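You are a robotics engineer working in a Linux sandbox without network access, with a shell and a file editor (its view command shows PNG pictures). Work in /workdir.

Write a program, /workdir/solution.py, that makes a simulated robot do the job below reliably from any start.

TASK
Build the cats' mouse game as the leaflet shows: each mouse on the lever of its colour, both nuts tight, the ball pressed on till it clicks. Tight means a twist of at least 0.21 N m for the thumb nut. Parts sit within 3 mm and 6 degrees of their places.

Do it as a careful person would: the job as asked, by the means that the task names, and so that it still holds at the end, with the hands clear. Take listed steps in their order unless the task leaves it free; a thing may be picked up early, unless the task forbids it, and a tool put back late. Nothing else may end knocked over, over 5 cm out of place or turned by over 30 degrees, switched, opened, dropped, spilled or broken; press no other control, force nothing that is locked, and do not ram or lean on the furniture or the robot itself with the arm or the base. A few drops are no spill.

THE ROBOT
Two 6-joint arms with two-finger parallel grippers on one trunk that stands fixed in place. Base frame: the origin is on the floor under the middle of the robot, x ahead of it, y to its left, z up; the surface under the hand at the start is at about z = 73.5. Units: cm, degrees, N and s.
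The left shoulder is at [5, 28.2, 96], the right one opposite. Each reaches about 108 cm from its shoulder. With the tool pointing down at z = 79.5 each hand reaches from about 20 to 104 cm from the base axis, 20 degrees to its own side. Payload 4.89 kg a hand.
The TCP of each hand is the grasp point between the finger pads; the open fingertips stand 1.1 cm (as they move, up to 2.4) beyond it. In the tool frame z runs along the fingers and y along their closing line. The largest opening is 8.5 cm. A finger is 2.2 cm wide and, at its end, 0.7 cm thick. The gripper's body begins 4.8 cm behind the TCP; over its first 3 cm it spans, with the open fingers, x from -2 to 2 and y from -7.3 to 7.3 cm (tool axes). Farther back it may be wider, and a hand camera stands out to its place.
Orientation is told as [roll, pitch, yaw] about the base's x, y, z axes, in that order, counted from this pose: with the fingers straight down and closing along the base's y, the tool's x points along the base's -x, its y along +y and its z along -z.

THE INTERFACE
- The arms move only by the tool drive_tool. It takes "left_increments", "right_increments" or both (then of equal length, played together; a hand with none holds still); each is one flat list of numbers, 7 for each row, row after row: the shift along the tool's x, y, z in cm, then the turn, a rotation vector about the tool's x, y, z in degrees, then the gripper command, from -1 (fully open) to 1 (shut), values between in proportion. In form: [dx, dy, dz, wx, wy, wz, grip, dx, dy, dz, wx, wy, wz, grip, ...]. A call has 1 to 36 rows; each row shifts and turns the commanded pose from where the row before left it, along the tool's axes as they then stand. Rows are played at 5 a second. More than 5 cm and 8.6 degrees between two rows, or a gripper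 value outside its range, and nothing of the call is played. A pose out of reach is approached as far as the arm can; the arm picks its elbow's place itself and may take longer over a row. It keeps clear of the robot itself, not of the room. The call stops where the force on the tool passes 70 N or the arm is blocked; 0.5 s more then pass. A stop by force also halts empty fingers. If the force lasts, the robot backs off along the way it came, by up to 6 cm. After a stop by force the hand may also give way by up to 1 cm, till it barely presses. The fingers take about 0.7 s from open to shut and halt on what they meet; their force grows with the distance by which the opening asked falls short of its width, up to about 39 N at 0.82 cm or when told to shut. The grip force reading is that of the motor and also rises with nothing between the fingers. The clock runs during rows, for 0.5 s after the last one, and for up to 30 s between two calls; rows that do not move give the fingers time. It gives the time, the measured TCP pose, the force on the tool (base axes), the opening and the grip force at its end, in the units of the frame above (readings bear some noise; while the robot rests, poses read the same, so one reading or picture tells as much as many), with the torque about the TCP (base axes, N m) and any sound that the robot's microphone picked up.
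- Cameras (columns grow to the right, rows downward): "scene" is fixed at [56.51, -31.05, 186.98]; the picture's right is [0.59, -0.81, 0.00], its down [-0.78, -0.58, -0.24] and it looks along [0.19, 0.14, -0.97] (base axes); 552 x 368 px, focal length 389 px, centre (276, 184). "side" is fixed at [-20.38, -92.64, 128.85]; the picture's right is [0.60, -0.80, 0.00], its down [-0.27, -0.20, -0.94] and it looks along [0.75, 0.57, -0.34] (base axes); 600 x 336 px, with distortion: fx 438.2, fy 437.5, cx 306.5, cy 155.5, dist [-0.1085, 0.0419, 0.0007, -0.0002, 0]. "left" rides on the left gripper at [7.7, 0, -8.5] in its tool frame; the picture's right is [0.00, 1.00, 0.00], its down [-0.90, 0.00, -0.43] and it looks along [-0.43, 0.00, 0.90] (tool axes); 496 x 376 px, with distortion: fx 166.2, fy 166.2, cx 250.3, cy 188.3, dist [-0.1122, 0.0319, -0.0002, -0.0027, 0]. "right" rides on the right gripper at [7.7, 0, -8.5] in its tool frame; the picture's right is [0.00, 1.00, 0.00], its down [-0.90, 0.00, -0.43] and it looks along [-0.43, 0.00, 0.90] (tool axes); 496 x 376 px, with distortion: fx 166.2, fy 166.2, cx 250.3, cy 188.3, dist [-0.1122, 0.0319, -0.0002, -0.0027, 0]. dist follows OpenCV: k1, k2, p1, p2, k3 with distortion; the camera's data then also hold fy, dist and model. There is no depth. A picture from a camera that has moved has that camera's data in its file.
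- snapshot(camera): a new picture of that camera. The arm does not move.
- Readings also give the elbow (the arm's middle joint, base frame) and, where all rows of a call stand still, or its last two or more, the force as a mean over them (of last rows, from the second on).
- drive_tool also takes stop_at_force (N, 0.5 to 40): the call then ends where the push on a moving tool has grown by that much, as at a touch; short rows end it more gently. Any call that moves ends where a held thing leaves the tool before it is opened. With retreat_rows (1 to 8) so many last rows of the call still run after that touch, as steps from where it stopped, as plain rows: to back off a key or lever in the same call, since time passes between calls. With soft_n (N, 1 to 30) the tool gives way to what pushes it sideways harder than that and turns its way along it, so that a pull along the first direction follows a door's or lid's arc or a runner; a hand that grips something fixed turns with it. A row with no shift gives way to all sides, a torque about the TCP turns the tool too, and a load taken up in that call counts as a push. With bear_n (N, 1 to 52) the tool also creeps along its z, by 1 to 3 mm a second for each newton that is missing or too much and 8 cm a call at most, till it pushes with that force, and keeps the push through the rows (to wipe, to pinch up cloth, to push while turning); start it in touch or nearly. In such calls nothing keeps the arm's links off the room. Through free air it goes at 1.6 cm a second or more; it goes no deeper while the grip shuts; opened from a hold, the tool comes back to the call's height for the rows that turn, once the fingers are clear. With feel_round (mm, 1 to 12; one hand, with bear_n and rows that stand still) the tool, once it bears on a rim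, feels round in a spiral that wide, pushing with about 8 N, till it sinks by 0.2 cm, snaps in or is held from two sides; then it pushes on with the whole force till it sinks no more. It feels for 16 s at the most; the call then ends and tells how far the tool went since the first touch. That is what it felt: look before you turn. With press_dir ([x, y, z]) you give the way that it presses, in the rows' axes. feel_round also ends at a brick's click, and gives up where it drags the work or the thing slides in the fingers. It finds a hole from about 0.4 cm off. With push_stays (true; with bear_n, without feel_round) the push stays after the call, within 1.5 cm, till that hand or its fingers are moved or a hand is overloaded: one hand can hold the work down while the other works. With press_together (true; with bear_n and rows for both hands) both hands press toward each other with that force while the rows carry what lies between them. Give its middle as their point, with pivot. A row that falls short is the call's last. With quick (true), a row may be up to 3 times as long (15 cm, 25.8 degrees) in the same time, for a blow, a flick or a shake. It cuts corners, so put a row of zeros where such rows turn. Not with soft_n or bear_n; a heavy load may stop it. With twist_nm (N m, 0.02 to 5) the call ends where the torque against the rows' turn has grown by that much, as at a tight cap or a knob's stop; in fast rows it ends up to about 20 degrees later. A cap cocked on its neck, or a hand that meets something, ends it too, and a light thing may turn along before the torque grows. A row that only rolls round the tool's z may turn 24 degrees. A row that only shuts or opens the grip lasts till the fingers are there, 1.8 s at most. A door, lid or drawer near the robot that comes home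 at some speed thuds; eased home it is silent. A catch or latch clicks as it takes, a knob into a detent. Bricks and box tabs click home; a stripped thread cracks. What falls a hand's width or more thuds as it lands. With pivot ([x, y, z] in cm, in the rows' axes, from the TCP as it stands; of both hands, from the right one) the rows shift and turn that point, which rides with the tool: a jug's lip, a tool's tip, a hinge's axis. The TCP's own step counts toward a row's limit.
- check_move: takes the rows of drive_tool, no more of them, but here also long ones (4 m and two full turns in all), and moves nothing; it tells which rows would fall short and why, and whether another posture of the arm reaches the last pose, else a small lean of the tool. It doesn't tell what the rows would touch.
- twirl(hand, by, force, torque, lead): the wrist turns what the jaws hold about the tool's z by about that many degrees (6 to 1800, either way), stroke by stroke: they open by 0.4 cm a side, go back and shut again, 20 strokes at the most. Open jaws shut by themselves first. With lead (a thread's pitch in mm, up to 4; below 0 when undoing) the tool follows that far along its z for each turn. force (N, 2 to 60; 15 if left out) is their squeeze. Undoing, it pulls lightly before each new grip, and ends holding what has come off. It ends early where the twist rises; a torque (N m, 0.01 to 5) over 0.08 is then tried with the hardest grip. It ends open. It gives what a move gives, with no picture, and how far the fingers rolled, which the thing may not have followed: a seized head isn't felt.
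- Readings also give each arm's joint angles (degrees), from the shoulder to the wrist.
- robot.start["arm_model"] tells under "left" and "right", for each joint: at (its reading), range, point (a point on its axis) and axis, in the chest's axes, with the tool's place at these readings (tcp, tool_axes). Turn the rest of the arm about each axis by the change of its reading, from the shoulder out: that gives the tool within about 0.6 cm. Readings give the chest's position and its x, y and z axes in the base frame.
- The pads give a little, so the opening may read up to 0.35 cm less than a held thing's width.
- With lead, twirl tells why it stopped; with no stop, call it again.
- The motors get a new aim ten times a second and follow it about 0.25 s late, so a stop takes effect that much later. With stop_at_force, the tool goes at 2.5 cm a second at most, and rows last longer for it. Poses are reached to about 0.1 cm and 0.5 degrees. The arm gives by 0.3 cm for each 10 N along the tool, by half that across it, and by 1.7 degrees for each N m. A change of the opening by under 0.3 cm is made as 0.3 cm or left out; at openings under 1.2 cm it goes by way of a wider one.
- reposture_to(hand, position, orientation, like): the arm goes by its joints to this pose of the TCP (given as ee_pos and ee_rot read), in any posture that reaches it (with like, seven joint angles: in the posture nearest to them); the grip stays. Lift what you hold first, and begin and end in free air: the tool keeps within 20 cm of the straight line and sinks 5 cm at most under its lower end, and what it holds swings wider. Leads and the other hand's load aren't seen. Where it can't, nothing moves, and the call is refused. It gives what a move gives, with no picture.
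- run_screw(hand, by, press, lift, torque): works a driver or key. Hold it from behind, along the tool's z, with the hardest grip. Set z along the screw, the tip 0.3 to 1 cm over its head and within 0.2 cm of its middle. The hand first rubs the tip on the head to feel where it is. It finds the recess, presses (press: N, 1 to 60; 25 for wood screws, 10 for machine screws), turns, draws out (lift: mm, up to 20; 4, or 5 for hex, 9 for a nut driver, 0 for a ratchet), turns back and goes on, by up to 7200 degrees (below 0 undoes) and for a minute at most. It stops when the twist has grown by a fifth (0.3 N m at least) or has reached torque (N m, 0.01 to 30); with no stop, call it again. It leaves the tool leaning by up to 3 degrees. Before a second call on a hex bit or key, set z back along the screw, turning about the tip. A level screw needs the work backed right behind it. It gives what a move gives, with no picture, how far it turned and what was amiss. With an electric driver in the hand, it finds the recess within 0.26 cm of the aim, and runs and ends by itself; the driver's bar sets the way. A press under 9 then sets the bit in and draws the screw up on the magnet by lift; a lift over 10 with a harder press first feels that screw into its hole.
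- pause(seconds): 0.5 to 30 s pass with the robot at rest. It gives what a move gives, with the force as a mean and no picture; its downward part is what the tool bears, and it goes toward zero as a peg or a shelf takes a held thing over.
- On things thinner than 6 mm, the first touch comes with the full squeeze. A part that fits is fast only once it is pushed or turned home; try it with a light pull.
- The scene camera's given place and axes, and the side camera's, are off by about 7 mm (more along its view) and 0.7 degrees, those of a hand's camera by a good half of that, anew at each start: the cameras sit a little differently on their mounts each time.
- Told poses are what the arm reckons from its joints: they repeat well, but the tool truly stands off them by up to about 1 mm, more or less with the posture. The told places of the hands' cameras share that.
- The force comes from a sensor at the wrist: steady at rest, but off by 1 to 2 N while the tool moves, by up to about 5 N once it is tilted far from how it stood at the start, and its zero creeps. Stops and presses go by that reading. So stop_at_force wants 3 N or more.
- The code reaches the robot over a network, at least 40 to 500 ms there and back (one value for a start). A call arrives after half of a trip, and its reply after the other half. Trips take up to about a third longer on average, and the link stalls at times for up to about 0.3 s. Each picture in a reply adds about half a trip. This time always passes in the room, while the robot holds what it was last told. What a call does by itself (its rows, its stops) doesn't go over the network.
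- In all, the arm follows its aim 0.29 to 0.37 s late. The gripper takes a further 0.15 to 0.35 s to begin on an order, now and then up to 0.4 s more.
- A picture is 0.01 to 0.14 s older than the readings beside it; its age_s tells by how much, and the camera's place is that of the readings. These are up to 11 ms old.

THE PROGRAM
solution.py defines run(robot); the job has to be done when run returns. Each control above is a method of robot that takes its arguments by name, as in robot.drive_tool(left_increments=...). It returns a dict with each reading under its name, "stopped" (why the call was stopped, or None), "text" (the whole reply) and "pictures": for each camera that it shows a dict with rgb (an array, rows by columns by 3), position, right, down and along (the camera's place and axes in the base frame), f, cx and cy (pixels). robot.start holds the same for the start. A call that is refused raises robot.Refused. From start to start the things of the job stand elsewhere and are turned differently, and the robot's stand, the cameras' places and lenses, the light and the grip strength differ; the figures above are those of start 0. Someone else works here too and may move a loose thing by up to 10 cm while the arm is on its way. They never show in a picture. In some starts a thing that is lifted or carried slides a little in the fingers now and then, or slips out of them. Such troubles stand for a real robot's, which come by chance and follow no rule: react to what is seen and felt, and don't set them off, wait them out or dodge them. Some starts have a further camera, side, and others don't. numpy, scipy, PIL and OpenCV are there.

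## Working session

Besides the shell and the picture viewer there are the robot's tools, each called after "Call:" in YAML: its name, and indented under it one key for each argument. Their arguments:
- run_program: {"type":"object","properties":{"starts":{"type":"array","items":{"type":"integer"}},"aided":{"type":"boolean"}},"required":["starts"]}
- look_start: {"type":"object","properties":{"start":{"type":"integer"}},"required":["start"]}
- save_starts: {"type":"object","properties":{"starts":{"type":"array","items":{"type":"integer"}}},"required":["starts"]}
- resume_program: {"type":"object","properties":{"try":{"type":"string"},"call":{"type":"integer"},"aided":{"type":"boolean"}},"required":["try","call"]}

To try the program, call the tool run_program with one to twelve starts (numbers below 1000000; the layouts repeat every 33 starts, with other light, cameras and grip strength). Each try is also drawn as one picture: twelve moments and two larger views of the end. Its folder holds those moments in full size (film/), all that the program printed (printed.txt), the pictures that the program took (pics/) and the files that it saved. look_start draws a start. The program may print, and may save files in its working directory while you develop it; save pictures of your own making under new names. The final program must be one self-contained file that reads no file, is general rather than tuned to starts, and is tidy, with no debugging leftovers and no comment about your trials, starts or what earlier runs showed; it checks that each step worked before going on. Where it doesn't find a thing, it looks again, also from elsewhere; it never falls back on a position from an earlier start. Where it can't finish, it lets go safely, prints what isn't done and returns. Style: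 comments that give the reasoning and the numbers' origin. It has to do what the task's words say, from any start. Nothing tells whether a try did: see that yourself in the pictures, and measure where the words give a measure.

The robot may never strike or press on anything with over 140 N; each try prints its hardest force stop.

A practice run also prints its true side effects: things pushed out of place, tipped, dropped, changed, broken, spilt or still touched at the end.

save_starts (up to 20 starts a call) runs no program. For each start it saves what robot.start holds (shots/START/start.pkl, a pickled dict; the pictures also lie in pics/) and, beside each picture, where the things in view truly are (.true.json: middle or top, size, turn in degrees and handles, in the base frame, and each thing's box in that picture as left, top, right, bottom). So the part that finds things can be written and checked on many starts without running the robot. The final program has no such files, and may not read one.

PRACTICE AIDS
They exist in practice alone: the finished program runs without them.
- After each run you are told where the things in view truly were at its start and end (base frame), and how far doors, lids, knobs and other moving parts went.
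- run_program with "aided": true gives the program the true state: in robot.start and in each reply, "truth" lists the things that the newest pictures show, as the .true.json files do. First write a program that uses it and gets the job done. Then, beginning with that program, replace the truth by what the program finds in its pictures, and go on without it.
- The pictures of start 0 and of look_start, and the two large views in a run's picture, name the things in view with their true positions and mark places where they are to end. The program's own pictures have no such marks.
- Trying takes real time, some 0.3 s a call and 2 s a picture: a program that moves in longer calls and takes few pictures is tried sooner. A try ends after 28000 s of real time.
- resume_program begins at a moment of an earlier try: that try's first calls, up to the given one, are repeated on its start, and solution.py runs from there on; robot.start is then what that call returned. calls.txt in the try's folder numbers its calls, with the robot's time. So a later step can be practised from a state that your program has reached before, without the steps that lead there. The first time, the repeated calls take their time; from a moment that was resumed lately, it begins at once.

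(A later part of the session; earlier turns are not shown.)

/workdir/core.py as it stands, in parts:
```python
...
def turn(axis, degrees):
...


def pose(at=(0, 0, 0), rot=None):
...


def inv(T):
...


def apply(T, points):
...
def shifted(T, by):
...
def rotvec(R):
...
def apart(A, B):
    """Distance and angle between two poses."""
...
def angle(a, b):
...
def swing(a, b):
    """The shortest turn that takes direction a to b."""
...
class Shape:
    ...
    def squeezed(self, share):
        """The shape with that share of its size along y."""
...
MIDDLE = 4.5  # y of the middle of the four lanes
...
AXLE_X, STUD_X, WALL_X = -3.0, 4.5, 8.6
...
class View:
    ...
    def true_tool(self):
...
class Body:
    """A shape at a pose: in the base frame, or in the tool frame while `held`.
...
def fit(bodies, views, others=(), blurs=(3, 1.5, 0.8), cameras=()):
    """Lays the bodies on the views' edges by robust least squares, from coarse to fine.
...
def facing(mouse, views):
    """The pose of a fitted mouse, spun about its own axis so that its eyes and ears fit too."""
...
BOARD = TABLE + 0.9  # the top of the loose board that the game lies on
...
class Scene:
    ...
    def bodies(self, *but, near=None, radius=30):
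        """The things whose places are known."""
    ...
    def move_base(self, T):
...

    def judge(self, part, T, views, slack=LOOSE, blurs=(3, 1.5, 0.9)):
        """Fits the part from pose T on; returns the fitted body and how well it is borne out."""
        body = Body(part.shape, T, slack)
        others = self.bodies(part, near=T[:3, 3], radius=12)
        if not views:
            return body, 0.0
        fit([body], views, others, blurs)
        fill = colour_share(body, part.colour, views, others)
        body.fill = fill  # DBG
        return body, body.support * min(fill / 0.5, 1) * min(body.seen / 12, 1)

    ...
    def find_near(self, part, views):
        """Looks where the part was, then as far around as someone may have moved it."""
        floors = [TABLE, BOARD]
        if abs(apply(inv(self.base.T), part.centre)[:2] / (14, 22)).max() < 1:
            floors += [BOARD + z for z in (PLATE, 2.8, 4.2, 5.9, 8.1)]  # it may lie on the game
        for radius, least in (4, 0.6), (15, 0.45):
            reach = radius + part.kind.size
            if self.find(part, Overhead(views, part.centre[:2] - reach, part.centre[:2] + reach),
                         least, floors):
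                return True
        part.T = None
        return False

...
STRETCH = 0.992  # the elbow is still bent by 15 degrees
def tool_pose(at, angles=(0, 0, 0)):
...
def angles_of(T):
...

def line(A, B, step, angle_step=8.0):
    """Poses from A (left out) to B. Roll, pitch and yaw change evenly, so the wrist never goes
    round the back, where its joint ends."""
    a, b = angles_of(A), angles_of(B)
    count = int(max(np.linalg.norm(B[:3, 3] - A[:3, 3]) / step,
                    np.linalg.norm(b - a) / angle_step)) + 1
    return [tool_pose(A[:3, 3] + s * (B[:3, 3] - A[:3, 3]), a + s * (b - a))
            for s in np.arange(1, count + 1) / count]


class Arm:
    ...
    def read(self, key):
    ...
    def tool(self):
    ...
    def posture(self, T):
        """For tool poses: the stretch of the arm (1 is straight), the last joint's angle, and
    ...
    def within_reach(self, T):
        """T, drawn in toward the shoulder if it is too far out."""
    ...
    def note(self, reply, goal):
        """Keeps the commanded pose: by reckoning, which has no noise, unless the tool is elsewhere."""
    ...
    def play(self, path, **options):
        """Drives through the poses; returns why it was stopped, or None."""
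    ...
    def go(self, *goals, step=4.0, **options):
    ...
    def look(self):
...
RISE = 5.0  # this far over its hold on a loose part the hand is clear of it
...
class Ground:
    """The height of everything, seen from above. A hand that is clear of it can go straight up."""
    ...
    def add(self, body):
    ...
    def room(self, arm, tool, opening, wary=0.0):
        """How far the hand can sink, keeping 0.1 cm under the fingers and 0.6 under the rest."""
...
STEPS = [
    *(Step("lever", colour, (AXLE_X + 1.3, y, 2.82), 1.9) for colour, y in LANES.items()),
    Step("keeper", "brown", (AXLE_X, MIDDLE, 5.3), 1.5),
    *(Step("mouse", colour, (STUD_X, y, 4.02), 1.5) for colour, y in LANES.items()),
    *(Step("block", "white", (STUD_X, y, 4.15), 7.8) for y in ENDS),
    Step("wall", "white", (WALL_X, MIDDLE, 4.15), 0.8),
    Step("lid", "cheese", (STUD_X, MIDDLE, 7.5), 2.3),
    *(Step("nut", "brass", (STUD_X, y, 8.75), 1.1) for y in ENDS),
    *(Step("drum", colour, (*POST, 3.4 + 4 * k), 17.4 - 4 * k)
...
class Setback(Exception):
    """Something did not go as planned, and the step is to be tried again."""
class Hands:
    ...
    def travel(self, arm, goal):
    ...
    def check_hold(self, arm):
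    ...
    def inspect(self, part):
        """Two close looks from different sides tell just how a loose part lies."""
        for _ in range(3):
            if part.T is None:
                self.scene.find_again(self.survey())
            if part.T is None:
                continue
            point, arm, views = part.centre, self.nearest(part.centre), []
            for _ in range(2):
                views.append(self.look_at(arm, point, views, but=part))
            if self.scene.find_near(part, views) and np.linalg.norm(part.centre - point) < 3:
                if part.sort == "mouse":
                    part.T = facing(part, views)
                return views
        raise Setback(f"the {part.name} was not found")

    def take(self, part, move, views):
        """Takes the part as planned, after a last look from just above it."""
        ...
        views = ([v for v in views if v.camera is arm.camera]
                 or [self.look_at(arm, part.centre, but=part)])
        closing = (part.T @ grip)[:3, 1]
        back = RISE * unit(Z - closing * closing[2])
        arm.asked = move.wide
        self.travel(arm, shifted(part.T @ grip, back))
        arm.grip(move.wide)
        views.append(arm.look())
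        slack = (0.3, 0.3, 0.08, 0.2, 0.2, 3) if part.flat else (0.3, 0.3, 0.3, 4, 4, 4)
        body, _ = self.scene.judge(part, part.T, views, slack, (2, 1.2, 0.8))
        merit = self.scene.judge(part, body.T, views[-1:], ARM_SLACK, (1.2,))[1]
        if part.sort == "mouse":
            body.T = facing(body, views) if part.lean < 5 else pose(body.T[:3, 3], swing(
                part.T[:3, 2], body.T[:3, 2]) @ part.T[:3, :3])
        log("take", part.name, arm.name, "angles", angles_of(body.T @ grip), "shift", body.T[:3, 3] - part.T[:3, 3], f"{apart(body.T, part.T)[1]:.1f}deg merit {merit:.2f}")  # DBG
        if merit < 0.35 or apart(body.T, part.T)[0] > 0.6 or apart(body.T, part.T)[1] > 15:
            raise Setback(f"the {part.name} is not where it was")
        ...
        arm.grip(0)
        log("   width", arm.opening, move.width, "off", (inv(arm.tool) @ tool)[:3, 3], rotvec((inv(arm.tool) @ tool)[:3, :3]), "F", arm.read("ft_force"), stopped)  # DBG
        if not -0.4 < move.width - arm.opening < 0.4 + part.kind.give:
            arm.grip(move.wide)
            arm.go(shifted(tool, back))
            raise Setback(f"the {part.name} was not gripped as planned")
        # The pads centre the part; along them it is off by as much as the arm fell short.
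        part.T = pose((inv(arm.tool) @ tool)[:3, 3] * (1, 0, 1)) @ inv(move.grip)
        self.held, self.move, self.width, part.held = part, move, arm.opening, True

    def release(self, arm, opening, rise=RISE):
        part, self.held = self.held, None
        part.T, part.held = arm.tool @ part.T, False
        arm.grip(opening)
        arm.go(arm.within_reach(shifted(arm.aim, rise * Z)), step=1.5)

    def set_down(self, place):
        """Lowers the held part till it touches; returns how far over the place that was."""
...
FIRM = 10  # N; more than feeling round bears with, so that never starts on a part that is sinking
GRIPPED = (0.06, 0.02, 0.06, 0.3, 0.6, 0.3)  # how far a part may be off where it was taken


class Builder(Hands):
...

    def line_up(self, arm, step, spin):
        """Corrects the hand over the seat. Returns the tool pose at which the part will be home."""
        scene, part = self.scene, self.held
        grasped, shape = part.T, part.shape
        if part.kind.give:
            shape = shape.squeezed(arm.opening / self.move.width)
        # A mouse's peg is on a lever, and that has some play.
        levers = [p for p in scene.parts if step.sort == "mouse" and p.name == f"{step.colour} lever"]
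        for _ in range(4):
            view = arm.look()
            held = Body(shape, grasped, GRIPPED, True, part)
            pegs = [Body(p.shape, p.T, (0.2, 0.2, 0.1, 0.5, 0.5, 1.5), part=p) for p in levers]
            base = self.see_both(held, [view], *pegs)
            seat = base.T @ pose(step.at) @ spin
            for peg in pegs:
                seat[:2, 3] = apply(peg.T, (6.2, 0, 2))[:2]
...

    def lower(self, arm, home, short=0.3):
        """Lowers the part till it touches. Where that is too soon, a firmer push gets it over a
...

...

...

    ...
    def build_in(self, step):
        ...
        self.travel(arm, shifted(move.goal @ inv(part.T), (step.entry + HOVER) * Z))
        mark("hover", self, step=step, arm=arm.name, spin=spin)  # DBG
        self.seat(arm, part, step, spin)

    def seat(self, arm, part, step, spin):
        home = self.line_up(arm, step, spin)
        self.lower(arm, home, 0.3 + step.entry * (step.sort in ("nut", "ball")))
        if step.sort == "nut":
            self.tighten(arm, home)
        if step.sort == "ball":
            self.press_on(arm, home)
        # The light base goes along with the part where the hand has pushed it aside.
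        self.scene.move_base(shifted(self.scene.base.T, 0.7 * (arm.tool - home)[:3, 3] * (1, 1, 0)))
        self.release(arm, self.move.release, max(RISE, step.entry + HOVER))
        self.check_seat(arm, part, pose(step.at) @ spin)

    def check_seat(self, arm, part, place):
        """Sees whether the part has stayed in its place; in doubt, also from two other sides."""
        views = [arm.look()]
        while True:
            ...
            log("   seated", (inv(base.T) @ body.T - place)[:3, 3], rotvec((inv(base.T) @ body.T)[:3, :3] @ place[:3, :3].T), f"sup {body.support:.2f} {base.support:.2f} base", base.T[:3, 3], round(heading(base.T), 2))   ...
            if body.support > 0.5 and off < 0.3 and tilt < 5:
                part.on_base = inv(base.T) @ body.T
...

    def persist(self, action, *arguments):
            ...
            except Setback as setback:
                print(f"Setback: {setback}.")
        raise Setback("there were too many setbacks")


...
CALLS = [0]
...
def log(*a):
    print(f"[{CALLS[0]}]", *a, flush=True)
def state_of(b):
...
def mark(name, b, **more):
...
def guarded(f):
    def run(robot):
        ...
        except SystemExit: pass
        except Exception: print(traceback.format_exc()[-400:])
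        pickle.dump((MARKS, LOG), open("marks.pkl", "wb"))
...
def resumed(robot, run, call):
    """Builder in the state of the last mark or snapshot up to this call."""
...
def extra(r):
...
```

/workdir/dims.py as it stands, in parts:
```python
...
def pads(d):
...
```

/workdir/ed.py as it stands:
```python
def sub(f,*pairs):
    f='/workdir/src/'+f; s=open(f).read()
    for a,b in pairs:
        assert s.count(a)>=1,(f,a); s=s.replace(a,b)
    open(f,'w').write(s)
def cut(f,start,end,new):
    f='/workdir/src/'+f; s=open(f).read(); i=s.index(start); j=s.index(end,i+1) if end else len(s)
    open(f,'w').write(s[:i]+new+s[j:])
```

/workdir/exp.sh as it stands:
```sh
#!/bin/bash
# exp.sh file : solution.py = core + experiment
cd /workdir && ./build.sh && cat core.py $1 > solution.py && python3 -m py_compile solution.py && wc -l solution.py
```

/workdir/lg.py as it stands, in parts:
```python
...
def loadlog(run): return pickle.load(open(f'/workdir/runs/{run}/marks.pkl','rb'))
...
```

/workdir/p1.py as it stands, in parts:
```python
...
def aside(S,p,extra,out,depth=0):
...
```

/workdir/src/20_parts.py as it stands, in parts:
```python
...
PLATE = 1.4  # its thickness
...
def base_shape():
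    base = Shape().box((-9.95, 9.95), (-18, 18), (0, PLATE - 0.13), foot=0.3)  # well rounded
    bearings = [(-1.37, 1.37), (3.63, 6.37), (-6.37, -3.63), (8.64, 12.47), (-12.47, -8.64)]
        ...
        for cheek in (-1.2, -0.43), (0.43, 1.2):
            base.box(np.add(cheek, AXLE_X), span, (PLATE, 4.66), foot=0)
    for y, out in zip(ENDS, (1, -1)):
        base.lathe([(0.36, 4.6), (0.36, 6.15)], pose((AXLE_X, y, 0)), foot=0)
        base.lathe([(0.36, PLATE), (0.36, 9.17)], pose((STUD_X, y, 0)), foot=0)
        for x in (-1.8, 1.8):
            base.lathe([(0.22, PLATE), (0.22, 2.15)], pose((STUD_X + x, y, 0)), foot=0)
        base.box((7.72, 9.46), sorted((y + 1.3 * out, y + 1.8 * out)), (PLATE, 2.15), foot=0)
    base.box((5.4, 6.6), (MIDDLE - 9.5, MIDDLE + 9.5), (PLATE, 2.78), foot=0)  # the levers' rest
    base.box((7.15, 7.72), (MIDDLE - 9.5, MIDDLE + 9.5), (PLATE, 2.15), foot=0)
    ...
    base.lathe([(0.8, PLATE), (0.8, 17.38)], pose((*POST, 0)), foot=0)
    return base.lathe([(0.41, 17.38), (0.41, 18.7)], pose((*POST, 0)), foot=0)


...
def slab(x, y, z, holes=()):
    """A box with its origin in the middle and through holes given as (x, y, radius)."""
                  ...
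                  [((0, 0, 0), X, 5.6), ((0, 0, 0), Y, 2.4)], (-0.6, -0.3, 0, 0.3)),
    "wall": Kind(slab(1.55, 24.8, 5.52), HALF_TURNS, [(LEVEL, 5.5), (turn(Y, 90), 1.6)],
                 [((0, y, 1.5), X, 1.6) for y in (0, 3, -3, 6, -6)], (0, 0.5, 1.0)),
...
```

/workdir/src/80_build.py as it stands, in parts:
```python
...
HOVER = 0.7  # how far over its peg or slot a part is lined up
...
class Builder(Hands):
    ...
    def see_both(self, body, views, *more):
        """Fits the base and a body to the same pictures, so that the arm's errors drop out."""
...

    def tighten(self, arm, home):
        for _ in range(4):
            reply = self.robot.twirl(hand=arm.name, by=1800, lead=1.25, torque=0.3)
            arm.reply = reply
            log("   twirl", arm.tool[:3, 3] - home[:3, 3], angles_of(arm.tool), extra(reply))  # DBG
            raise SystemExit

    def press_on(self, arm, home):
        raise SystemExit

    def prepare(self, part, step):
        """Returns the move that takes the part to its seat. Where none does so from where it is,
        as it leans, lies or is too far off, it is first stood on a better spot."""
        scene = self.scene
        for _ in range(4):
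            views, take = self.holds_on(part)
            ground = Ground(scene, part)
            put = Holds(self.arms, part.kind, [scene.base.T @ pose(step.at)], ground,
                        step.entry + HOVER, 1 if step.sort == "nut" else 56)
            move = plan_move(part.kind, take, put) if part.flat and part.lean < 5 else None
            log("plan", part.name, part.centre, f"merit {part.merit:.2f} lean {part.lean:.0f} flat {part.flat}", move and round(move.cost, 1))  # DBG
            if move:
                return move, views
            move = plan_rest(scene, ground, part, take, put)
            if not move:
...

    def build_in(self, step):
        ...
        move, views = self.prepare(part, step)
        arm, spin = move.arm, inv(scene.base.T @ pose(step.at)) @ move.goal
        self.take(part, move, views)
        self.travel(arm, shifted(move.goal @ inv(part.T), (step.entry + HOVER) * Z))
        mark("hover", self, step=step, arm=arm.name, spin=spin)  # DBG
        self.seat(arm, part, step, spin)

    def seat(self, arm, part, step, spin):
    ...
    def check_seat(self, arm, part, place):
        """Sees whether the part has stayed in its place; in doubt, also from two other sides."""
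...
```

Call:
resume_program:
  try: "012_start8"
  call: 344
  aided: true

```text
start 8: the program ran to its end; ended at 993 s after 56 calls; force stops 0; side effects: none; picture: runs/014_start8/film.png
truly, at the start (base frame, cm): beech base middle [88.7, -18.0, 83.8], turned -90.0 degrees; red lever middle [91.0, 13.8, 75.7], turned -90.0 degrees; red mouse middle [78.2, -39.4, 76.6], turned -171.0 degrees; yellow lever middle [91.0, 6.3, 75.7], turned -90.0 degrees; yellow mouse middle [74.7, 14.3, 76.6], turned -157.0 degrees; green lever middle [91.0, -42.3, 75.7], turned -90.0 degrees; green mouse middle [77.2, -51.6, 76.6], turned 178.0 degrees; blue lever middle [91.0, -49.8, 75.7], turned -90.0 degrees; blue mouse middle [78.2, 6.3, 76.6], turned -90.0 degrees; keeper bar middle [80.4, 21.1, 75.0], turned -179.0 degrees; back wall middle [97.4, -60.5, 77.1], turned -30.0 degrees; side block middle [63.4, -4.8, 76.2], turned -124.0 degrees; side block middle [63.5, 18.2, 76.2], turned -4.0 degrees; cheese lid middle [72.1, -18.6, 75.0], turned -90.0 degrees; beige sisal drum middle [79.8, 27.7, 76.3], turned 90.0 degrees; teal sisal drum middle [64.6, -40.9, 76.0], turned -32.0 degrees
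truly, at the end (base frame, cm): beech base middle [81.6, -18.7, 83.8], turned -88.0 degrees; red lever middle [79.6, -6.9, 78.6], turned -90.0 degrees; red mouse middle [85.8, -6.8, 80.7], turned -174.0 degrees; yellow lever middle [79.7, -11.7, 78.6], turned -88.0 degrees; yellow mouse middle [85.9, -11.5, 80.7], turned -146.0 degrees; green lever middle [79.9, -16.7, 78.6], turned -88.0 degrees; green mouse middle [86.1, -16.5, 80.7], turned -169.0 degrees; blue lever middle [80.0, -21.7, 78.6], turned -88.0 degrees; blue mouse middle [86.2, -21.5, 80.7], turned -92.0 degrees; keeper bar middle [78.4, -14.2, 79.7], turned 92.0 degrees; back wall middle [90.1, -14.0, 78.6], turned 91.0 degrees; side block middle [85.6, -2.7, 78.6], turned -89.0 degrees; side block middle [86.2, -25.4, 78.6], turned 91.0 degrees; cheese lid middle [86.0, -14.1, 82.0], turned -88.0 degrees; beige sisal drum middle [79.8, 27.7, 76.3], turned 90.0 degrees; teal sisal drum middle [64.5, -40.9, 76.0], turned -32.0 degrees
[348] base [ 81.56 -18.72  74.41] 1.33 [0.67]
[348] ===== step ('lid', 'cheese') t=820
[352] plan cheese lid [ 77.93 -71.8   74.14] merit 0.92 lean 0 flat True 0.3
[355] take cheese lid right angles [-0.02  0.24  0.06] shift [0.02 0.01 0.04] 0.2deg merit 0.93
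[358]    width 5.6 5.6 off [-0.15 -0.09  0.03] [0.02 0.24 0.04] F [-1.6 -0.7  1.6] None
[360]    line up [-0.26  0.24 -0.2 ] [ 0.   -0.2   0.18] held [-0.06  0.05 -0.03] [-0.08  0.58  0.28] base -0.02 [-0.54  0.11  1.12] sup [0.69 0.66]
[362]    line up [-0.06  0.02  0.01] [ 0.06 -0.26  0.17] held [-0.06  0.05 -0.03] [-0.05  0.63  0.26] base -0.01 [-0.54  0.06  1.11] sup [0.72 0.67]
[364]    lower 4 [0.03 0.03 0.24] F [-1.5 -0.1  0.2] M [-0.07 -0.18 -0.01] True
[367]    seated [0.   0.01 0.19] [0.3  0.   0.04] sup 0.85 0.70 base [ 81.51 -18.67  74.37] 1.42
[367] ===== step ('nut', 'brass') t=859
[372] plan brass nut [75.06 37.02 74.22] merit 0.93 lean 0 flat True None
[375] take brass nut left angles [-0.02 -0.04  1.36] shift [0.01 0.05 0.18] 0.1deg merit 0.92
[378]    width 2.76 2.8 off [-0.04  0.02 -0.01] [-0.08 -0.14 -0.16] F [-0.8  0.3 -0.1] None
[380]    set down [-0.07  0.08  0.23] True
[386] plan brass nut [75.72 12.21 75.12] merit 0.95 lean 0 flat True 0.3
[392] take brass nut right angles [-0.01 -0.04 28.74] shift [0.01 0.13 0.  ] 0.1deg merit 0.62
[395]    width 2.81 2.8 off [0.07 0.   0.04] [ 0.1   0.16 -0.14] F [-1.4  0.3 -0.2] None
[397]    line up [-0.01  0.06 -0.43] [ 0.01  0.24 -0.37] held [-0.09  0.03 -0.09] [ 0.11 -0.01 -0.  ] base 0.06 [0.12 0.18 1.42] sup [0.82 0.73]
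[399]    lower 4 [ 0.09 -0.01  0.92] F [-2.1 -0.5  0.5] M [ 0.05 -0.22  0.01] True
[400]    twirl [-0.1   0.07  0.6 ] [  -0.1    0.  -134.4] ['fingers rolled: 1050.0', 'strokes: 7']
```

```bash
cd /workdir && python3 - <<'EOF'
from lg import *
M,L=loadlog('014_start8')
print(L[-1][3]['text']); print(L[-1][3].keys())
EOF
python3 lg.py 014_start8 393 400; ls runs/014_start8/film; tail -3 runs/014_start8/calls.txt | cut -c1-200
```

```text
time: 992.8
left_ee_pos: [48.23, 46.16, 106.0]
left_ee_rot: [-0.3, 0.3, -0.3]
left_ft_force: [-0.5, 0.9, -0.3]
left_mean force: [-0.57, 0.92, -0.22]
left_moment: [-0.13, -0.07, -0.02]
left_width: 8.48
left_gripper_force: 0.0
left_joint angles: [-24.2, -11.0, 0.0, 112.0, 100.6, 89.8, -24.5]
left_elbow: [-1.11, 38.01, 137.7]
right_ee_pos: [85.57, -2.62, 85.77]
right_ee_rot: [-0.1, 0.0, -134.4]
right_ft_force: [-1.8, -0.1, -0.9]
right_mean force: [-1.42, -0.56, -0.89]
right_moment: [0.01, -0.26, 0.0]
right_width: 4.16
right_gripper_force: 0.0
right_joint angles: [17.6, 65.7, 0.0, 29.5, 95.1, 89.9, 152.0]
right_elbow: [42.71, -29.59, 113.52]
chest position: [0.02, -0.02, 95.99]
chest axes: [[1.0, 0.0, 0.0], [0.0, 1.0, 0.0], [0.0, 0.0, 1.0]]
fingers rolled: 1050.0
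strokes: 7
dict_keys(['stopped', 'time', 'left_ee_pos', 'left_ee_rot', 'left_ft_force', 'left_mean force', 'left_moment', 'left_width', 'left_gripper_force', 'left_joint angles', 'left_elbow', 'right_ee_pos', 'right_ee_rot', 'right_ft_force', 'right_mean force', 'right_moment', 'right_width', 'right_gripper_force', 'right_joint angles', 'right_elbow', 'chest position', 'chest axes', 'fingers rolled', 'strokes', 'text'])
393 drive r 1 [-0.16  0.04  0.4  -0.09 -0.34 -0.14] {} t915.8 [75.77 12.37 81.61] [ 0.1 -0.2 28.6] w 4.44 F [-1.3 -0.6 -0.7]  
394 drive r 9 [ 0.   0.   4.5 -0.  -0.   0. ] {'stop_at_force': 4} t918.5 [75.8  12.36 77.14] [ 0.1 -0.2 28.6] w 4.44 F [-1.4  0.3 -0.2]  
395 drive r 2 [0. 0. 0. 0. 0. 0.] {} t920.3 [75.8  12.36 77.16] [ 0.1 -0.2 28.6] w 2.81 F [-1.4  0.3 -0.2]  
396 drive r 12 [ -3.07 -17.77 -10.28  -0.     0.04  12.32] {} t923.5 [85.71 -2.84 87.42] [ 0.3 -0.1 16.8] w 2.81 F [-1.4  0.1 -1.4]  
397 snap right
398 drive r 1 [-0.01  0.05  0.43 -0.08  0.23  0.37] {} t925.0 [85.73 -2.71 87.  ] [ 0.3 -0.1 16.3] w 2.81 F [-1.5 -0.1 -1.3]  
399 drive r 6 [-0.    0.    2.23 -0.   -0.    0.  ] {'stop_at_force': 4} t926.6 [85.76 -2.7  86.09] [ 0.3 -0.1 16.3] w 2.76 F [-2.1 -0.5  0.5]  
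400 twirl r 1 [0 0 0 0 0 0] {'hand': 'right', 'by': 1800, 'lead': 1.25, 'torque': 0.3} t992.8 [85.57 -2.62 85.77] [  -0.1    0.  -134.4] w 4.16 F [-1.8 -0.1 -0.9]  
00_812s.png
01_812s.png
02_856s.png
03_856s.png
04_856s.png
05_901s.png
06_901s.png
07_993s.png
08_993s.png
09_993s.png
10_993s.png
11_993s.png
398 925.0 s drive_tool
399 926.6 s drive_tool
400 992.8 s twirl
```

View /workdir/runs/014_start8/film.png

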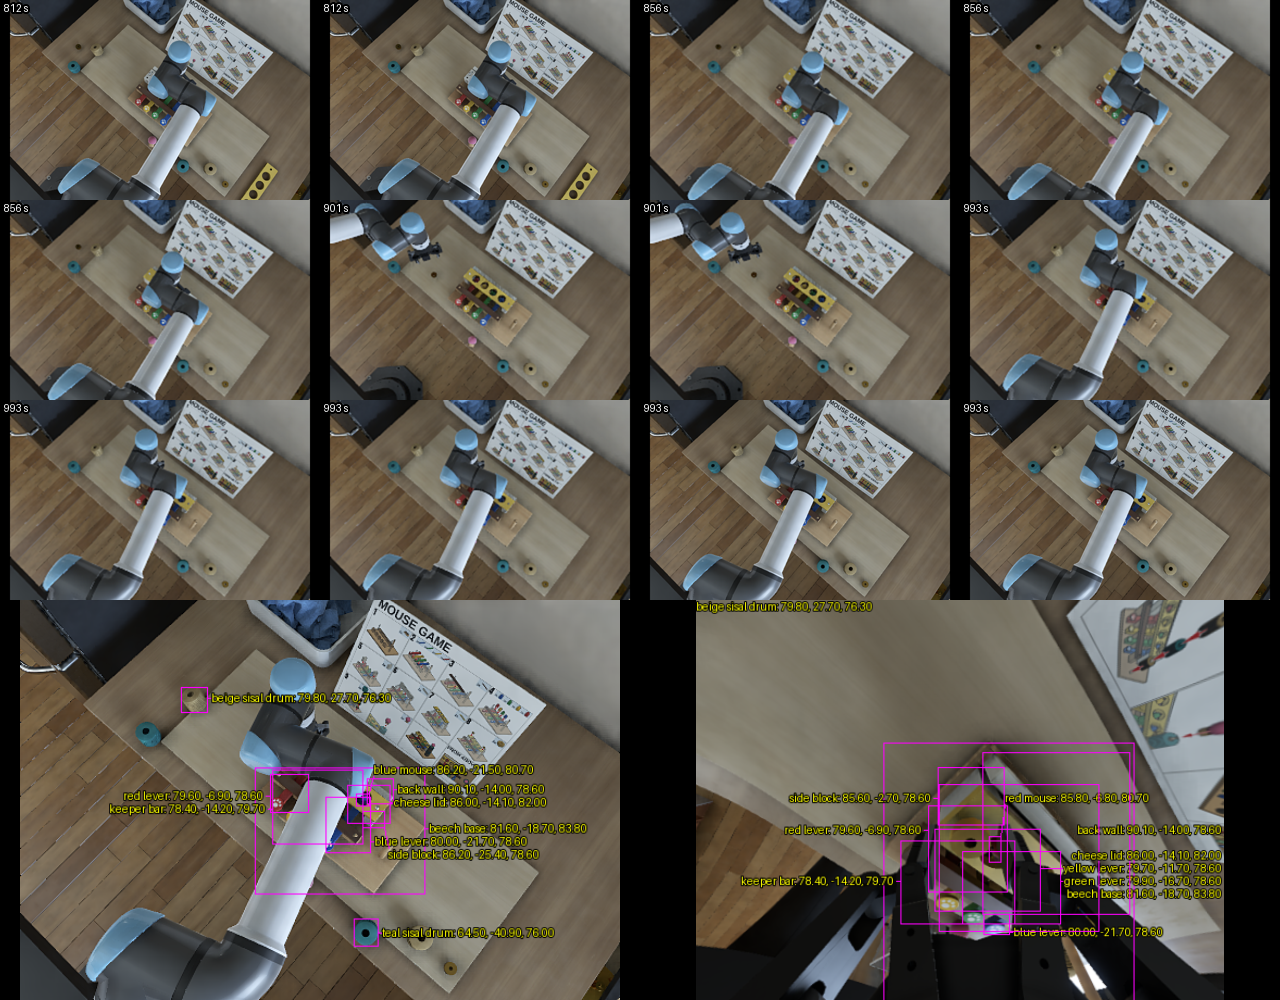

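```bash
cd /workdir && python3 - <<'EOF'
from ed import *
sub('20_parts.py',
("(0, PLATE - 0.13), foot=0.3)  # well rounded","(0, PLATE - 0.2), foot=0.3)  # well rounded"),
("(PLATE, 4.66)","(PLATE, 4.53)"),("[(0.36, 4.6), (0.36, 6.15)]","[(0.36, 4.5), (0.36, 6.05)]"),("(0.36, 9.17)","(0.36, 9.12)"),
("(PLATE, 2.15)","(PLATE, 2.1)"),("(0.22, 2.15)","(0.22, 2.1)"),("(PLATE, 2.78)","(PLATE, 2.73)"),
("17.38","17.3"),("(0.41, 18.7)","(0.41, 18.65)"),("slab(1.55, 24.8, 5.52)","slab(1.55, 24.8, 5.47)"))
cut('80_build.py','    def tighten','    def prepare','''    def tighten(self, arm, home):
        for _ in range(5):
            arm.go(shifted(pose(arm.aim[:3, 3], home[:3, :3]), 0 * Z))
            reply = self.robot.twirl(hand=arm.name, by=1800, lead=1.5, torque=0.3)
            arm.note(reply, arm.aim)
            arm.asked = arm.opening
            log("   twirl", arm.tool[:3, 3] - home[:3, 3], angles_of(arm.tool), reply["stopped"], extra(reply))  # DBG
            view = arm.look()
            nut = Body(self.held.shape, arm.tool @ self.held.T, (0.1, 0.1, 0.4, 1, 1, 1), part=self.held)
            base = self.see_both(nut, [view])
            log("   nut", (inv(base.T) @ nut.T)[:3, 3], nut.support)  # DBG
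            if reply["stopped"] or len(extra(reply)) > 2:
                break

    def press_on(self, arm, home):
        mark("press", self)  # DBG
        for force in 12, 20, 28, 36, 46:
            arm.play([arm.aim] * 5, bear_n=force, press_dir=list(-arm.aim[2, :3]))
            log("   press", force, arm.tool[:3, 3] - home[:3, 3], arm.read("ft_force"), arm.opening, extra(arm.reply))  # DBG
            arm.look()
            if "click" in arm.reply["text"]:
                break

''')
sub('80_build.py',('''        arm, spin = move.arm, inv(scene.base.T @ pose(step.at)) @ move.goal
        self.take(part, move, views)
''','''        self.take(part, move, views)
        arm, spin = move.arm, inv(scene.base.T @ pose(step.at)) @ move.goal
        if step.sort == "nut":  # from this turn of the hand, the strokes keep its camera off the post
            spin = pose(rot=turn(Z, -angles_of(move.goal @ move.grip)[2])) @ spin
'''),("shifted(move.goal @ inv(part.T), (step.entry + HOVER) * Z)","shifted(scene.base.T @ pose(step.at) @ spin @ inv(part.T),\n                                 (step.entry + HOVER) * Z)"))
EOF
cat > exp/rest2.py <<'EOF'
@guarded
def run(robot):
    b,st=resumed(robot,'014_start8',400)
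    b.arms[0].camera.error[2]+=.1; b.arms[1].camera.error[2]+=.09
    a=b.arms[1]; a.asked=a.opening; home=tool_pose((85.67,-2.69,85.17),(0,0,16)); part=b.held
    a.look()
    b.tighten(a,home)
    b.release(a,4.4); b.check_seat(a,part,pose(STEPS[13].at))
    for step in STEPS[14:]:
        mark("step", b, step=step)
        b.build_in(step)
EOF
./exp.sh exp/rest2.py
```

```text
1851 solution.py
```

Call:
resume_program:
  try: "014_start8"
  call: 400
  aided: true

```text
start 8: the program ran to its end; ended at 1469 s after 116 calls; force stops 0; side effects: none; picture: runs/015_start8/film.png
truly, at the start (base frame, cm): beech base middle [88.7, -18.0, 83.8], turned -90.0 degrees; red lever middle [91.0, 13.8, 75.7], turned -90.0 degrees; red mouse middle [78.2, -39.4, 76.6], turned -171.0 degrees; yellow lever middle [91.0, 6.3, 75.7], turned -90.0 degrees; yellow mouse middle [74.7, 14.3, 76.6], turned -157.0 degrees; green lever middle [91.0, -42.3, 75.7], turned -90.0 degrees; green mouse middle [77.2, -51.6, 76.6], turned 178.0 degrees; blue lever middle [91.0, -49.8, 75.7], turned -90.0 degrees; blue mouse middle [78.2, 6.3, 76.6], turned -90.0 degrees; keeper bar middle [80.4, 21.1, 75.0], turned -179.0 degrees; back wall middle [97.4, -60.5, 77.1], turned -30.0 degrees; side block middle [63.4, -4.8, 76.2], turned -124.0 degrees; side block middle [63.5, 18.2, 76.2], turned -4.0 degrees; cheese lid middle [72.1, -18.6, 75.0], turned -90.0 degrees; beige sisal drum middle [79.8, 27.7, 76.3], turned 90.0 degrees; teal sisal drum middle [64.6, -40.9, 76.0], turned -32.0 degrees
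truly, at the end (base frame, cm): beech base middle [81.6, -18.7, 83.8], turned -88.0 degrees; red lever middle [79.6, -6.9, 78.6], turned -90.0 degrees; red mouse middle [85.8, -6.8, 80.7], turned -174.0 degrees; yellow lever middle [79.8, -11.7, 78.6], turned -88.0 degrees; yellow mouse middle [85.9, -11.5, 80.7], turned -146.0 degrees; green lever middle [79.9, -16.7, 78.6], turned -88.0 degrees; green mouse middle [86.1, -16.5, 80.7], turned -169.0 degrees; blue lever middle [80.0, -21.7, 78.6], turned -88.0 degrees; blue mouse middle [86.2, -21.5, 80.7], turned -92.0 degrees; keeper bar middle [78.4, -14.3, 79.7], turned 92.0 degrees; back wall middle [90.1, -14.0, 78.6], turned 91.0 degrees; side block middle [85.6, -2.8, 78.6], turned -89.0 degrees; side block middle [86.2, -25.4, 78.6], turned 91.0 degrees; cheese lid middle [86.0, -14.1, 82.0], turned -88.0 degrees; beige sisal drum middle [79.7, 8.5, 76.4], turned -24.0 degrees; teal sisal drum middle [80.1, -32.8, 81.9], turned -34.0 degrees
 -0.    0.  ] [ 0.12 -0.11  0.17] F [-3.3 -3.6 -0.8] None
[448]    line up [-0.06  0.08  0.23] [-0.4  -0.02 -0.55] held [-0.04  0.01 -0.01] [-0.11  0.26  0.1 ] base 0.09 [-0.58  0.13  1.39] sup [0.68 0.65]
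[451]    lower 4 [ 0.02  0.1  -0.11] F [ 2.6 -1.2  2.3] M [0.02 0.34 0.29] True
[454]    seated [ 0.06  0.15 -0.18] [ 2.17 -0.88 -0.2 ] sup 0.73 0.67 base [ 81.46 -18.91  74.44] 1.58
[454] ===== step ('drum', 'teal') t=1328
[458] plan teal drum [ 64.47 -40.93  76.05] merit 0.87 lean 12 flat False None
[461] take teal drum right angles [-2.77 -6.67 14.07] shift [-0.01 -0.01  0.01] 2.8deg merit 0.92
[464]    width 5.0 5.2 off [-0.04 -0.02 -0.1 ] [-0.3  -0.35  0.25] F [-1.3 -1.2 -0.7] None
[466]    set down [0.01 0.03 0.08] True
[472] plan teal drum [ 71.89 -45.8   76.38] merit 0.82 lean 0 flat True 2.3
[475] take teal drum right angles [  0.16 -44.98 -25.35] shift [ 0.01 -0.01  0.05] 5.2deg merit 0.75
[478]    width 5.16 5.2 off [-0.01  0.04  0.14] [-0.17 -0.18 -0.32] F [-3.9 -4.2 -1. ] None
[480]    line up [0.03 0.3  0.17] [-0.33 -0.45  0.05] held [-0.07  0.02  0.03] [-0.13  0.47  0.12] base 0.24 [0.01 0.16 1.24] sup [0.78 0.63]
[482]    line up [ 0.01  0.02 -0.05] [ 0.11 -0.34 -0.35] held [-0.05  0.02  0.02] [-0.11  0.51  0.11] base 0.22 [ 0.05 -0.    1.32] sup [0.76 0.63]
[484]    lower 4 [ 0.18 -0.06  0.03] F [-1.4 -3.3  0.1] M [ 0.35 -0.16  0.35] True
[487]    seated [ 0.05  0.01 -0.19] [-0.02 -0.68 -0.21] sup 0.84 0.73 base [ 81.59 -18.66  74.61] 1.51
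[487] ===== step ('drum', 'beige') t=1399
[492] plan beige drum [79.79 27.81 76.32] merit 0.81 lean 19 flat False None
[495] take beige drum left angles [-2.45 19.47 79.26] shift [-0.02  0.    0.01] 1.6deg merit 0.88
[498]    width 5.08 5.2 off [-0.01 -0.1   0.09] [-0.17 -0.02  0.04] F [-1.2  0.4  0.5] None
[500]    set down [0.   0.05 0.11] True
[506] plan beige drum [79.92  8.22 76.42] merit 0.84 lean 0 flat True 2.2
[512] take beige drum right angles [ -0.05 -34.63  31.16] shift [-0.08  0.08 -0.01] 0.9deg merit 0.69
[515]    width 5.2 5.2 off [ 0.06  0.07 -0.01] [ 0.15 -0.03  0.28] F [ 0.3 -2.2  0.9] None
                            ^^^^^^^^^^^^^^^^^^^^^^^^^^
  File "solution.py", line 1339, in travel
    self.fly(arm, goal)
    ~~~~~~~~^^^^^^^^^^^
  File "solution.py", line 1366, in fly
    self.check_hold(arm)
    ~~~~~~~~~~~~~~~^^^^^
  File "solution.py", line 1375, in check_hold
    raise Setback(f"the {part.name} is not in the fingers")
<run_path>.Setback: the beige drum is not in the fingers
```

```bash
cd /workdir && head -32 runs/015_start8/printed.txt | cut -c1-330; python3 lg.py 015_start8 513 520 300
```

```text
[403]    twirl [-0.12 -0.01  0.28] [   0.7   -0.3 -134. ] None ['fingers rolled: 1050.0', 'strokes: 7']
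[404]    nut [ 5.   15.75  9.23] 0.7680009040506903
[406]    twirl [-0.1   0.01  0.27] [  0.    0.  -86.1] the twist at the wrist rose to the torque asked for ['fingers rolled: 79.0', 'strokes: 3', 'stopped: the twist at the wrist rose to the torque asked for']
[407]    nut [ 4.5  15.76  9.05] 0.8003871657157562
[410]    seated [ 0.03 -0.24 -0.05] [-0.68 -0.14  0.24] sup 0.84 0.57 base [ 81.71 -18.7   74.43] 2.36
[410] ===== step ('nut', 'brass') t=1089
[414] plan brass nut [ 70.67 -59.84  75.11] merit 0.89 lean 0 flat True 0.0
[417] take brass nut right angles [  0.03  -0.03 -25.72] shift [0.01 0.02 0.11] 0.3deg merit 0.70
[420]    width 2.81 2.8 off [ 0.07 -0.04  0.04] [0.17 0.07 0.12] F [-1.3 -0.2  0.1] None
[422]    line up [-0.1  -0.13 -0.03] [ 0.44  0.45 -0.85] held [-0.05  0.03 -0.03] [ 0.09  0.2  -0.  ] base 0.08 [0.12 0.46 1.68] sup [0.78 0.79]
[424]    lower 4 [0.02 0.09 1.  ] F [-1.3  0.1  0.2] M [ 0.04 -0.2   0.  ] True
[426]    twirl [-0.13  0.14  0.71] [   0.3    0.1 -151.1] None ['fingers rolled: 1050.0', 'strokes: 7']
[427]    nut [ 4.46 -6.84  9.53] 0.8046547168363748
[429]    twirl [-0.24  0.07  0.41] [   0.     0.  -150.7] None ['fingers rolled: 1050.0', 'strokes: 7']
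[430]    nut [ 4.48 -6.84  9.13] 0.8108942361744625
[432]    twirl [-0.15  0.1   0.37] [ 0.3  0.6 -0.8] the twist at the wrist rose to the torque asked for ['fingers rolled: 39.0', 'strokes: 2', 'stopped: the twist at the wrist rose to the torque asked for']
[433]    nut [ 4.33 -6.71  9.11] 0.7385678642736865
[436]    seated [0.11 0.07 0.05] [-0.26 -0.72 -0.22] sup 0.86 0.70 base [ 81.62 -18.73  74.42] 1.71
[436] ===== step ('drum', 'beige') t=1282
[440] plan beige drum [ 71.24 -50.62  76.39] merit 0.66 lean 0 flat True 2.5
[443] take beige drum right angles [  0.35 -44.81 -13.44] shift [-0.01  0.02  0.05] 1.5deg merit 0.45
[446]    width 5.08 5.2 off [ 0.05 -0.    0.  ] [ 0.12 -0.11  0.17] F [-3.3 -3.6 -0.8] None
[448]    line up [-0.06  0.08  0.23] [-0.4  -0.02 -0.55] held [-0.04  0.01 -0.01] [-0.11  0.26  0.1 ] base 0.09 [-0.58  0.13  1.39] sup [0.68 0.65]
[451]    lower 4 [ 0.02  0.1  -0.11] F [ 2.6 -1.2  2.3] M [0.02 0.34 0.29] True
[454]    seated [ 0.06  0.15 -0.18] [ 2.17 -0.88 -0.2 ] sup 0.73 0.67 base [ 81.46 -18.91  74.44] 1.58
[454] ===== step ('drum', 'teal') t=1328
[458] plan teal drum [ 64.47 -40.93  76.05] merit 0.87 lean 12 flat False None
[461] take teal drum right angles [-2.77 -6.67 14.07] shift [-0.01 -0.01  0.01] 2.8deg merit 0.92
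[464]    width 5.0 5.2 off [-0.04 -0.02 -0.1 ] [-0.3  -0.35  0.25] F [-1.3 -1.2 -0.7] None
[466]    set down [0.01 0.03 0.08] True
[472] plan teal drum [ 71.89 -45.8   76.38] merit 0.82 lean 0 flat True 2.3
[475] take teal drum right angles [  0.16 -44.98 -25.35] shift [ 0.01 -0.01  0.05] 5.2deg merit 0.75
513 drive r 1 [0.31 0.12 0.4  0.47 0.37 0.61] {} t1461.8 [79.55  8.03 81.48] [ -0.1 -34.6  31.5] w 6.84 F [ 0.  -1.9  0.5]  
514 drive r 9 [ 2.56  0.    3.7   0.    0.   -0.  ] {'stop_at_force': 4} t1464.4 [79.54  8.04 77.09] [ -0.1 -34.6  31.5] w 6.84 F [ 0.3 -2.2  0.7]  
515 drive r 2 [0. 0. 0. 0. 0. 0.] {} t1466.6 [79.53  8.04 77.1 ] [ -0.1 -34.6  31.5] w 5.2 F [ 0.3 -2.2  0.9]  
516 drive r 23 [  2.68 -37.21 -25.6    8.31  -0.36  12.02] {} t1468.8 [79.45  8.09 97.3 ] [ -0.1 -34.6  31.5] w 1.56 F [ 0.1 -1.6 -0.3] stopped in row 7 (right hand): the held thing left the tool; the commanded pose is now the measured one 
```

```bash
cd /workdir && python3 - <<'EOF'
from ed import *
sub('65_steps.py',("(STUD_X, y, 8.75), 1.1)","(STUD_X, y, 9.0), 0.95)"),("(STUD_X, MIDDLE, 7.5), 2.3)","(STUD_X, MIDDLE, 7.58), 2.25)"),("4.15), 7.8)","4.18), 7.8)"),("4.15), 0.8)","4.18), 0.8)"))
sub('50_arm.py',("""    count = int(max(np.linalg.norm(B[:3, 3] - A[:3, 3]) / step,
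                    np.linalg.norm(b - a) / angle_step)) + 1
""","""    roll, pitch, yaw = abs(b - a)
    count = int(max(np.linalg.norm(B[:3, 3] - A[:3, 3]) / step,
                    np.hypot(roll + yaw, pitch) / angle_step)) + 1
"""),("angle_step=8.0","angle_step=8.4"))
sub('45_scene.py',("""        fit([body], views, others, blurs)
        fill""","""        fit([body], views, others, blurs)
        if part.kind.round:  # its outline says nothing of its spin
            body.T = pose(body.T[:3, 3], swing(T[:3, 2], body.T[:3, 2]) @ T[:3, :3])
        fill"""))
sub('70_hands.py',('''        if part.sort == "mouse":
            body.T = facing(body, views) if part.lean < 5 else pose(body.T[:3, 3], swing(
                part.T[:3, 2], body.T[:3, 2]) @ part.T[:3, :3])
''','''        if part.sort == "mouse" and part.lean < 5:
            body.T = facing(body, views)
'''),
("slack = (0.3, 0.3, 0.08, 0.2, 0.2, 3) if","slack = (0.3, 0.3, 0.02, 0.2, 0.2, 3) if"),
('''        self.held, self.move, self.width, part.held = part, move, arm.opening, True
''','''        self.held, self.move, self.width, part.held = part, move, arm.opening, True
        # What lies on the game may be caught in it, and the game must not come up with it.
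        if part is not self.scene.base and self.scene.over_base(tool[:3, 3]) and arm.go(
                shifted(arm.aim, 1.5 * Z), step=0.3, stop_at_force=6):
            self.check_hold(arm)
            arm.go(tool)
            self.release(arm, move.wide)
            raise Setback(f"the {part.name} is caught")
'''))
sub('45_scene.py',("        if abs(apply(inv(self.base.T), part.centre)[:2] / (14, 22)).max() < 1:\n","        if self.over_base(part.centre, 4):\n"),
('''    def judge(self''','''    def over_base(self, point, margin=0):
        return all(abs(apply(inv(self.base.T), point)[:2]) < np.add((10, 18), margin))

    def judge(self'''))
cut('80_build.py','    def line_up','    def lower','''    def in_hand(self, view):
        """Where the held part is in the fingers: as it was taken, unless it has slid."""
        part, others = self.held, self.scene.bodies(self.held, near=view.tool[:3, 3], radius=10)
        shape = part.shape
        if part.kind.give:
            shape = shape.squeezed(view.opening / self.move.width)
        taken, slid = (Body(shape, part.T, slack, True, part) for slack in (GRIPPED, SLID))
        fit([taken], [view], others, (2, 1))
        fit([slid], [view], others, (8, 5, 3, 2, 1))
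        if slid.support > taken.support + 0.08:
            log("   SLID", (slid.T - part.T)[:3, 3], rotvec(slid.T[:3, :3] @ part.T[:3, :3].T), round(taken.support, 2), round(slid.support, 2))  # DBG
            part.T = slid.T
        return Body(shape, part.T, GRIPPED, True, part)

    def line_up(self, arm, step, spin):
        """Brings the part just over its seat, first seen from a little higher. Returns the tool
        pose at which it will be home."""
        scene, part = self.scene, self.held
        self.travel(arm, arm.within_reach(shifted(
            scene.base.T @ pose(step.at) @ spin @ inv(part.T), (step.entry + HOVER + 1.5) * Z)))
        # A mouse's peg is on a lever, and that has some play.
        levers = [p for p in scene.parts if step.sort == "mouse" and p.name == f"{step.colour} lever"]
        for _ in range(5):
            view = arm.look()
            held = self.in_hand(view)
            pegs = [Body(p.shape, p.T, (0.2, 0.2, 0.1, 0.5, 0.5, 1.5), part=p) for p in levers]
            base = self.see_both(held, [view], *pegs)
            seat = base.T @ pose(step.at) @ spin
            for peg in pegs:
                seat[:2, 3] = apply(peg.T, (6.2, 0, 2))[:2]
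            home, up = seat @ inv(held.T), (step.entry + HOVER) * base.T[:3, 2]
            log("   line up", (home[:3, 3] + up - view.true_tool[:3, 3]), rotvec(home[:3, :3] @ view.true_tool[:3, :3].T), "held", (held.T - part.T)[:3, 3], rotvec(held.T[:3, :3] @ part.T[:3, :3].T), "base", round(base.T[2, 3] - BOARD, 2), rotvec(base.T[:3, :3]), "sup", np.array([b.support for b in (base, held, *pegs)]))  # DBG
            if apart(held.T, inv(self.move.grip))[0] > 0.3 or apart(held.T, inv(self.move.grip))[1] > 3:
                if (Ground(scene).room(arm, home, self.move.release) < -0.1 or arm.posture(home)[0] > STRETCH
                        or step.sort == "nut" and angle(home[:3, 2], -Z) > 3):
                    raise Setback(f"the {part.name} has slid too far in the fingers")
            ends = apply(held.T, part.shape.cloud)
            miss = np.abs(apply(shifted(home, up), ends) - apply(view.true_tool, ends)).max((0)) / (1, 1, 3)
            arm.go(shifted(home, up) @ inv(view.true_tool) @ arm.aim, step=1)
            self.check_hold(arm)
            if miss.max() < 0.25:
                break
        part.T = held.T
        return shifted(arm.aim, -up)

''')
cut('80_build.py','    def tighten','    def press_on','''    def tighten(self, arm, home):
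        """Twirls the nut down, some six turns, till the twist is reached with it on the lid."""
        nut, self.held = self.held, None
        nut.held, grip = False, nut.T
        for _ in range(7):
            arm.note(self.robot.twirl(hand=arm.name, by=1800, lead=PITCH, torque=TIGHT), arm.aim)
            arm.asked, tight = arm.opening, "torque" in (arm.reply["stopped"] or "")
            nut.T, left = arm.tool @ grip, arm.tool[2, 3] - home[2, 3]
            log("   twirl", arm.tool[:3, 3] - home[:3, 3], angles_of(arm.tool), extra(arm.reply))  # DBG
            arm.go(pose(arm.aim[:3, 3], home[:3, :3]), step=1)
            if tight and left < 0.35:
                return
            seen = Body(nut.shape, pose(nut.T[:3, 3]), (0.2, 0.2, 0.3, 2, 2, 2), part=nut)
            base = self.see_both(seen, [arm.look()])
            log("   nut", (inv(base.T) @ seen.T)[:3, 3], round(seen.support, 2), (seen.T - arm.tool @ grip)[:3, 3])  # DBG
            if seen.support < 0.5:
                break
            arm.go(shifted(arm.aim, (seen.T - arm.tool)[:3, 3] * (1, 1, 0)))
            if tight:  # too soon, so it sits askew: back off and let the thread take anew
                arm.note(self.robot.twirl(hand=arm.name, by=-300, lead=-PITCH), arm.aim)
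                arm.asked = seen.shape.cloud[:, 0].max() * 2 + 1.2
                arm.go(arm.aim, pose(arm.aim[:3, 3], home[:3, :3]))
        arm.go(shifted(arm.aim, RISE * Z), step=1.5)
        raise Setback("a nut did not get tight")

''')
cut('80_build.py','        self.travel(arm, shifted(scene.base.T @ pose(step.at) @ spin @ inv(part.T),\n','    def check_seat','''        mark("hover", self, step=step, arm=arm.name, spin=spin)  # DBG
        self.seat(arm, part, step, spin)

    def seat(self, arm, part, step, spin):
        home = self.line_up(arm, step, spin)
        self.lower(arm, home, {"nut": step.entry, "ball": step.entry + 0.3}.get(step.sort, 0.35))
        # The light base goes along with the part where the hand has pushed it aside.
        self.scene.move_base(shifted(self.scene.base.T, 0.7 * (arm.tool - home)[:3, 3] * (1, 1, 0)))
        if step.sort == "nut":
            self.tighten(arm, home)
            arm.go(arm.within_reach(shifted(arm.aim, RISE * Z)), step=1.5)
        else:
            if step.sort == "ball":
                self.press_on(arm, home)
            self.release(arm, self.move.release, max(RISE, step.entry + HOVER))
        self.check_seat(arm, part, pose(step.at) @ spin)

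''')
sub('80_build.py',("if body.support > 0.5 and off < 0.3 and tilt < 5:","if body.support > 0.5 and off < 0.5 and tilt < 5:"),
("GRIPPED = (0.06, 0.02, 0.06, 0.3, 0.6, 0.3)  # how far a part may be off where it was taken\n","""# How far a part may be off where it was taken, and how far it may slide and swing between the pads.
GRIPPED, SLID = (0.06, 0.02, 0.06, 0.3, 0.6, 0.3), (0.5, 0.03, 0.5, 0.5, 8, 0.5)
PITCH = 1.1  # mm; the nuts sink 0.31 cm in 1050 degrees
TIGHT = 0.3  # N m: the task's 0.21, and room for the error of the wrist's reading
"""))
sub('99_debug.py',("    mark","    mark") if False else ("print(traceback.format_exc()[-400:])","print(traceback.format_exc()[-700:])"))
# keep the tail of the print short: details go to a file
sub('99_debug.py',('''    print(f"[{CALLS[0]}]", *a, flush=True)''','''    with open("log.txt", "a") as f: print(f"[{CALLS[0]}]", *a, file=f)'''))
sub('80_build.py',('''                print(f"Setback: {setback}.")
''','''                print(f"Setback: {setback}.")
                log("SETBACK", setback)  # DBG
'''))
EOF
./build.sh; cp core.py solution.py; python3 -m py_compile solution.py; python3 -m pyflakes solution.py 2>/dev/null | head
```

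```text
(no output)
```

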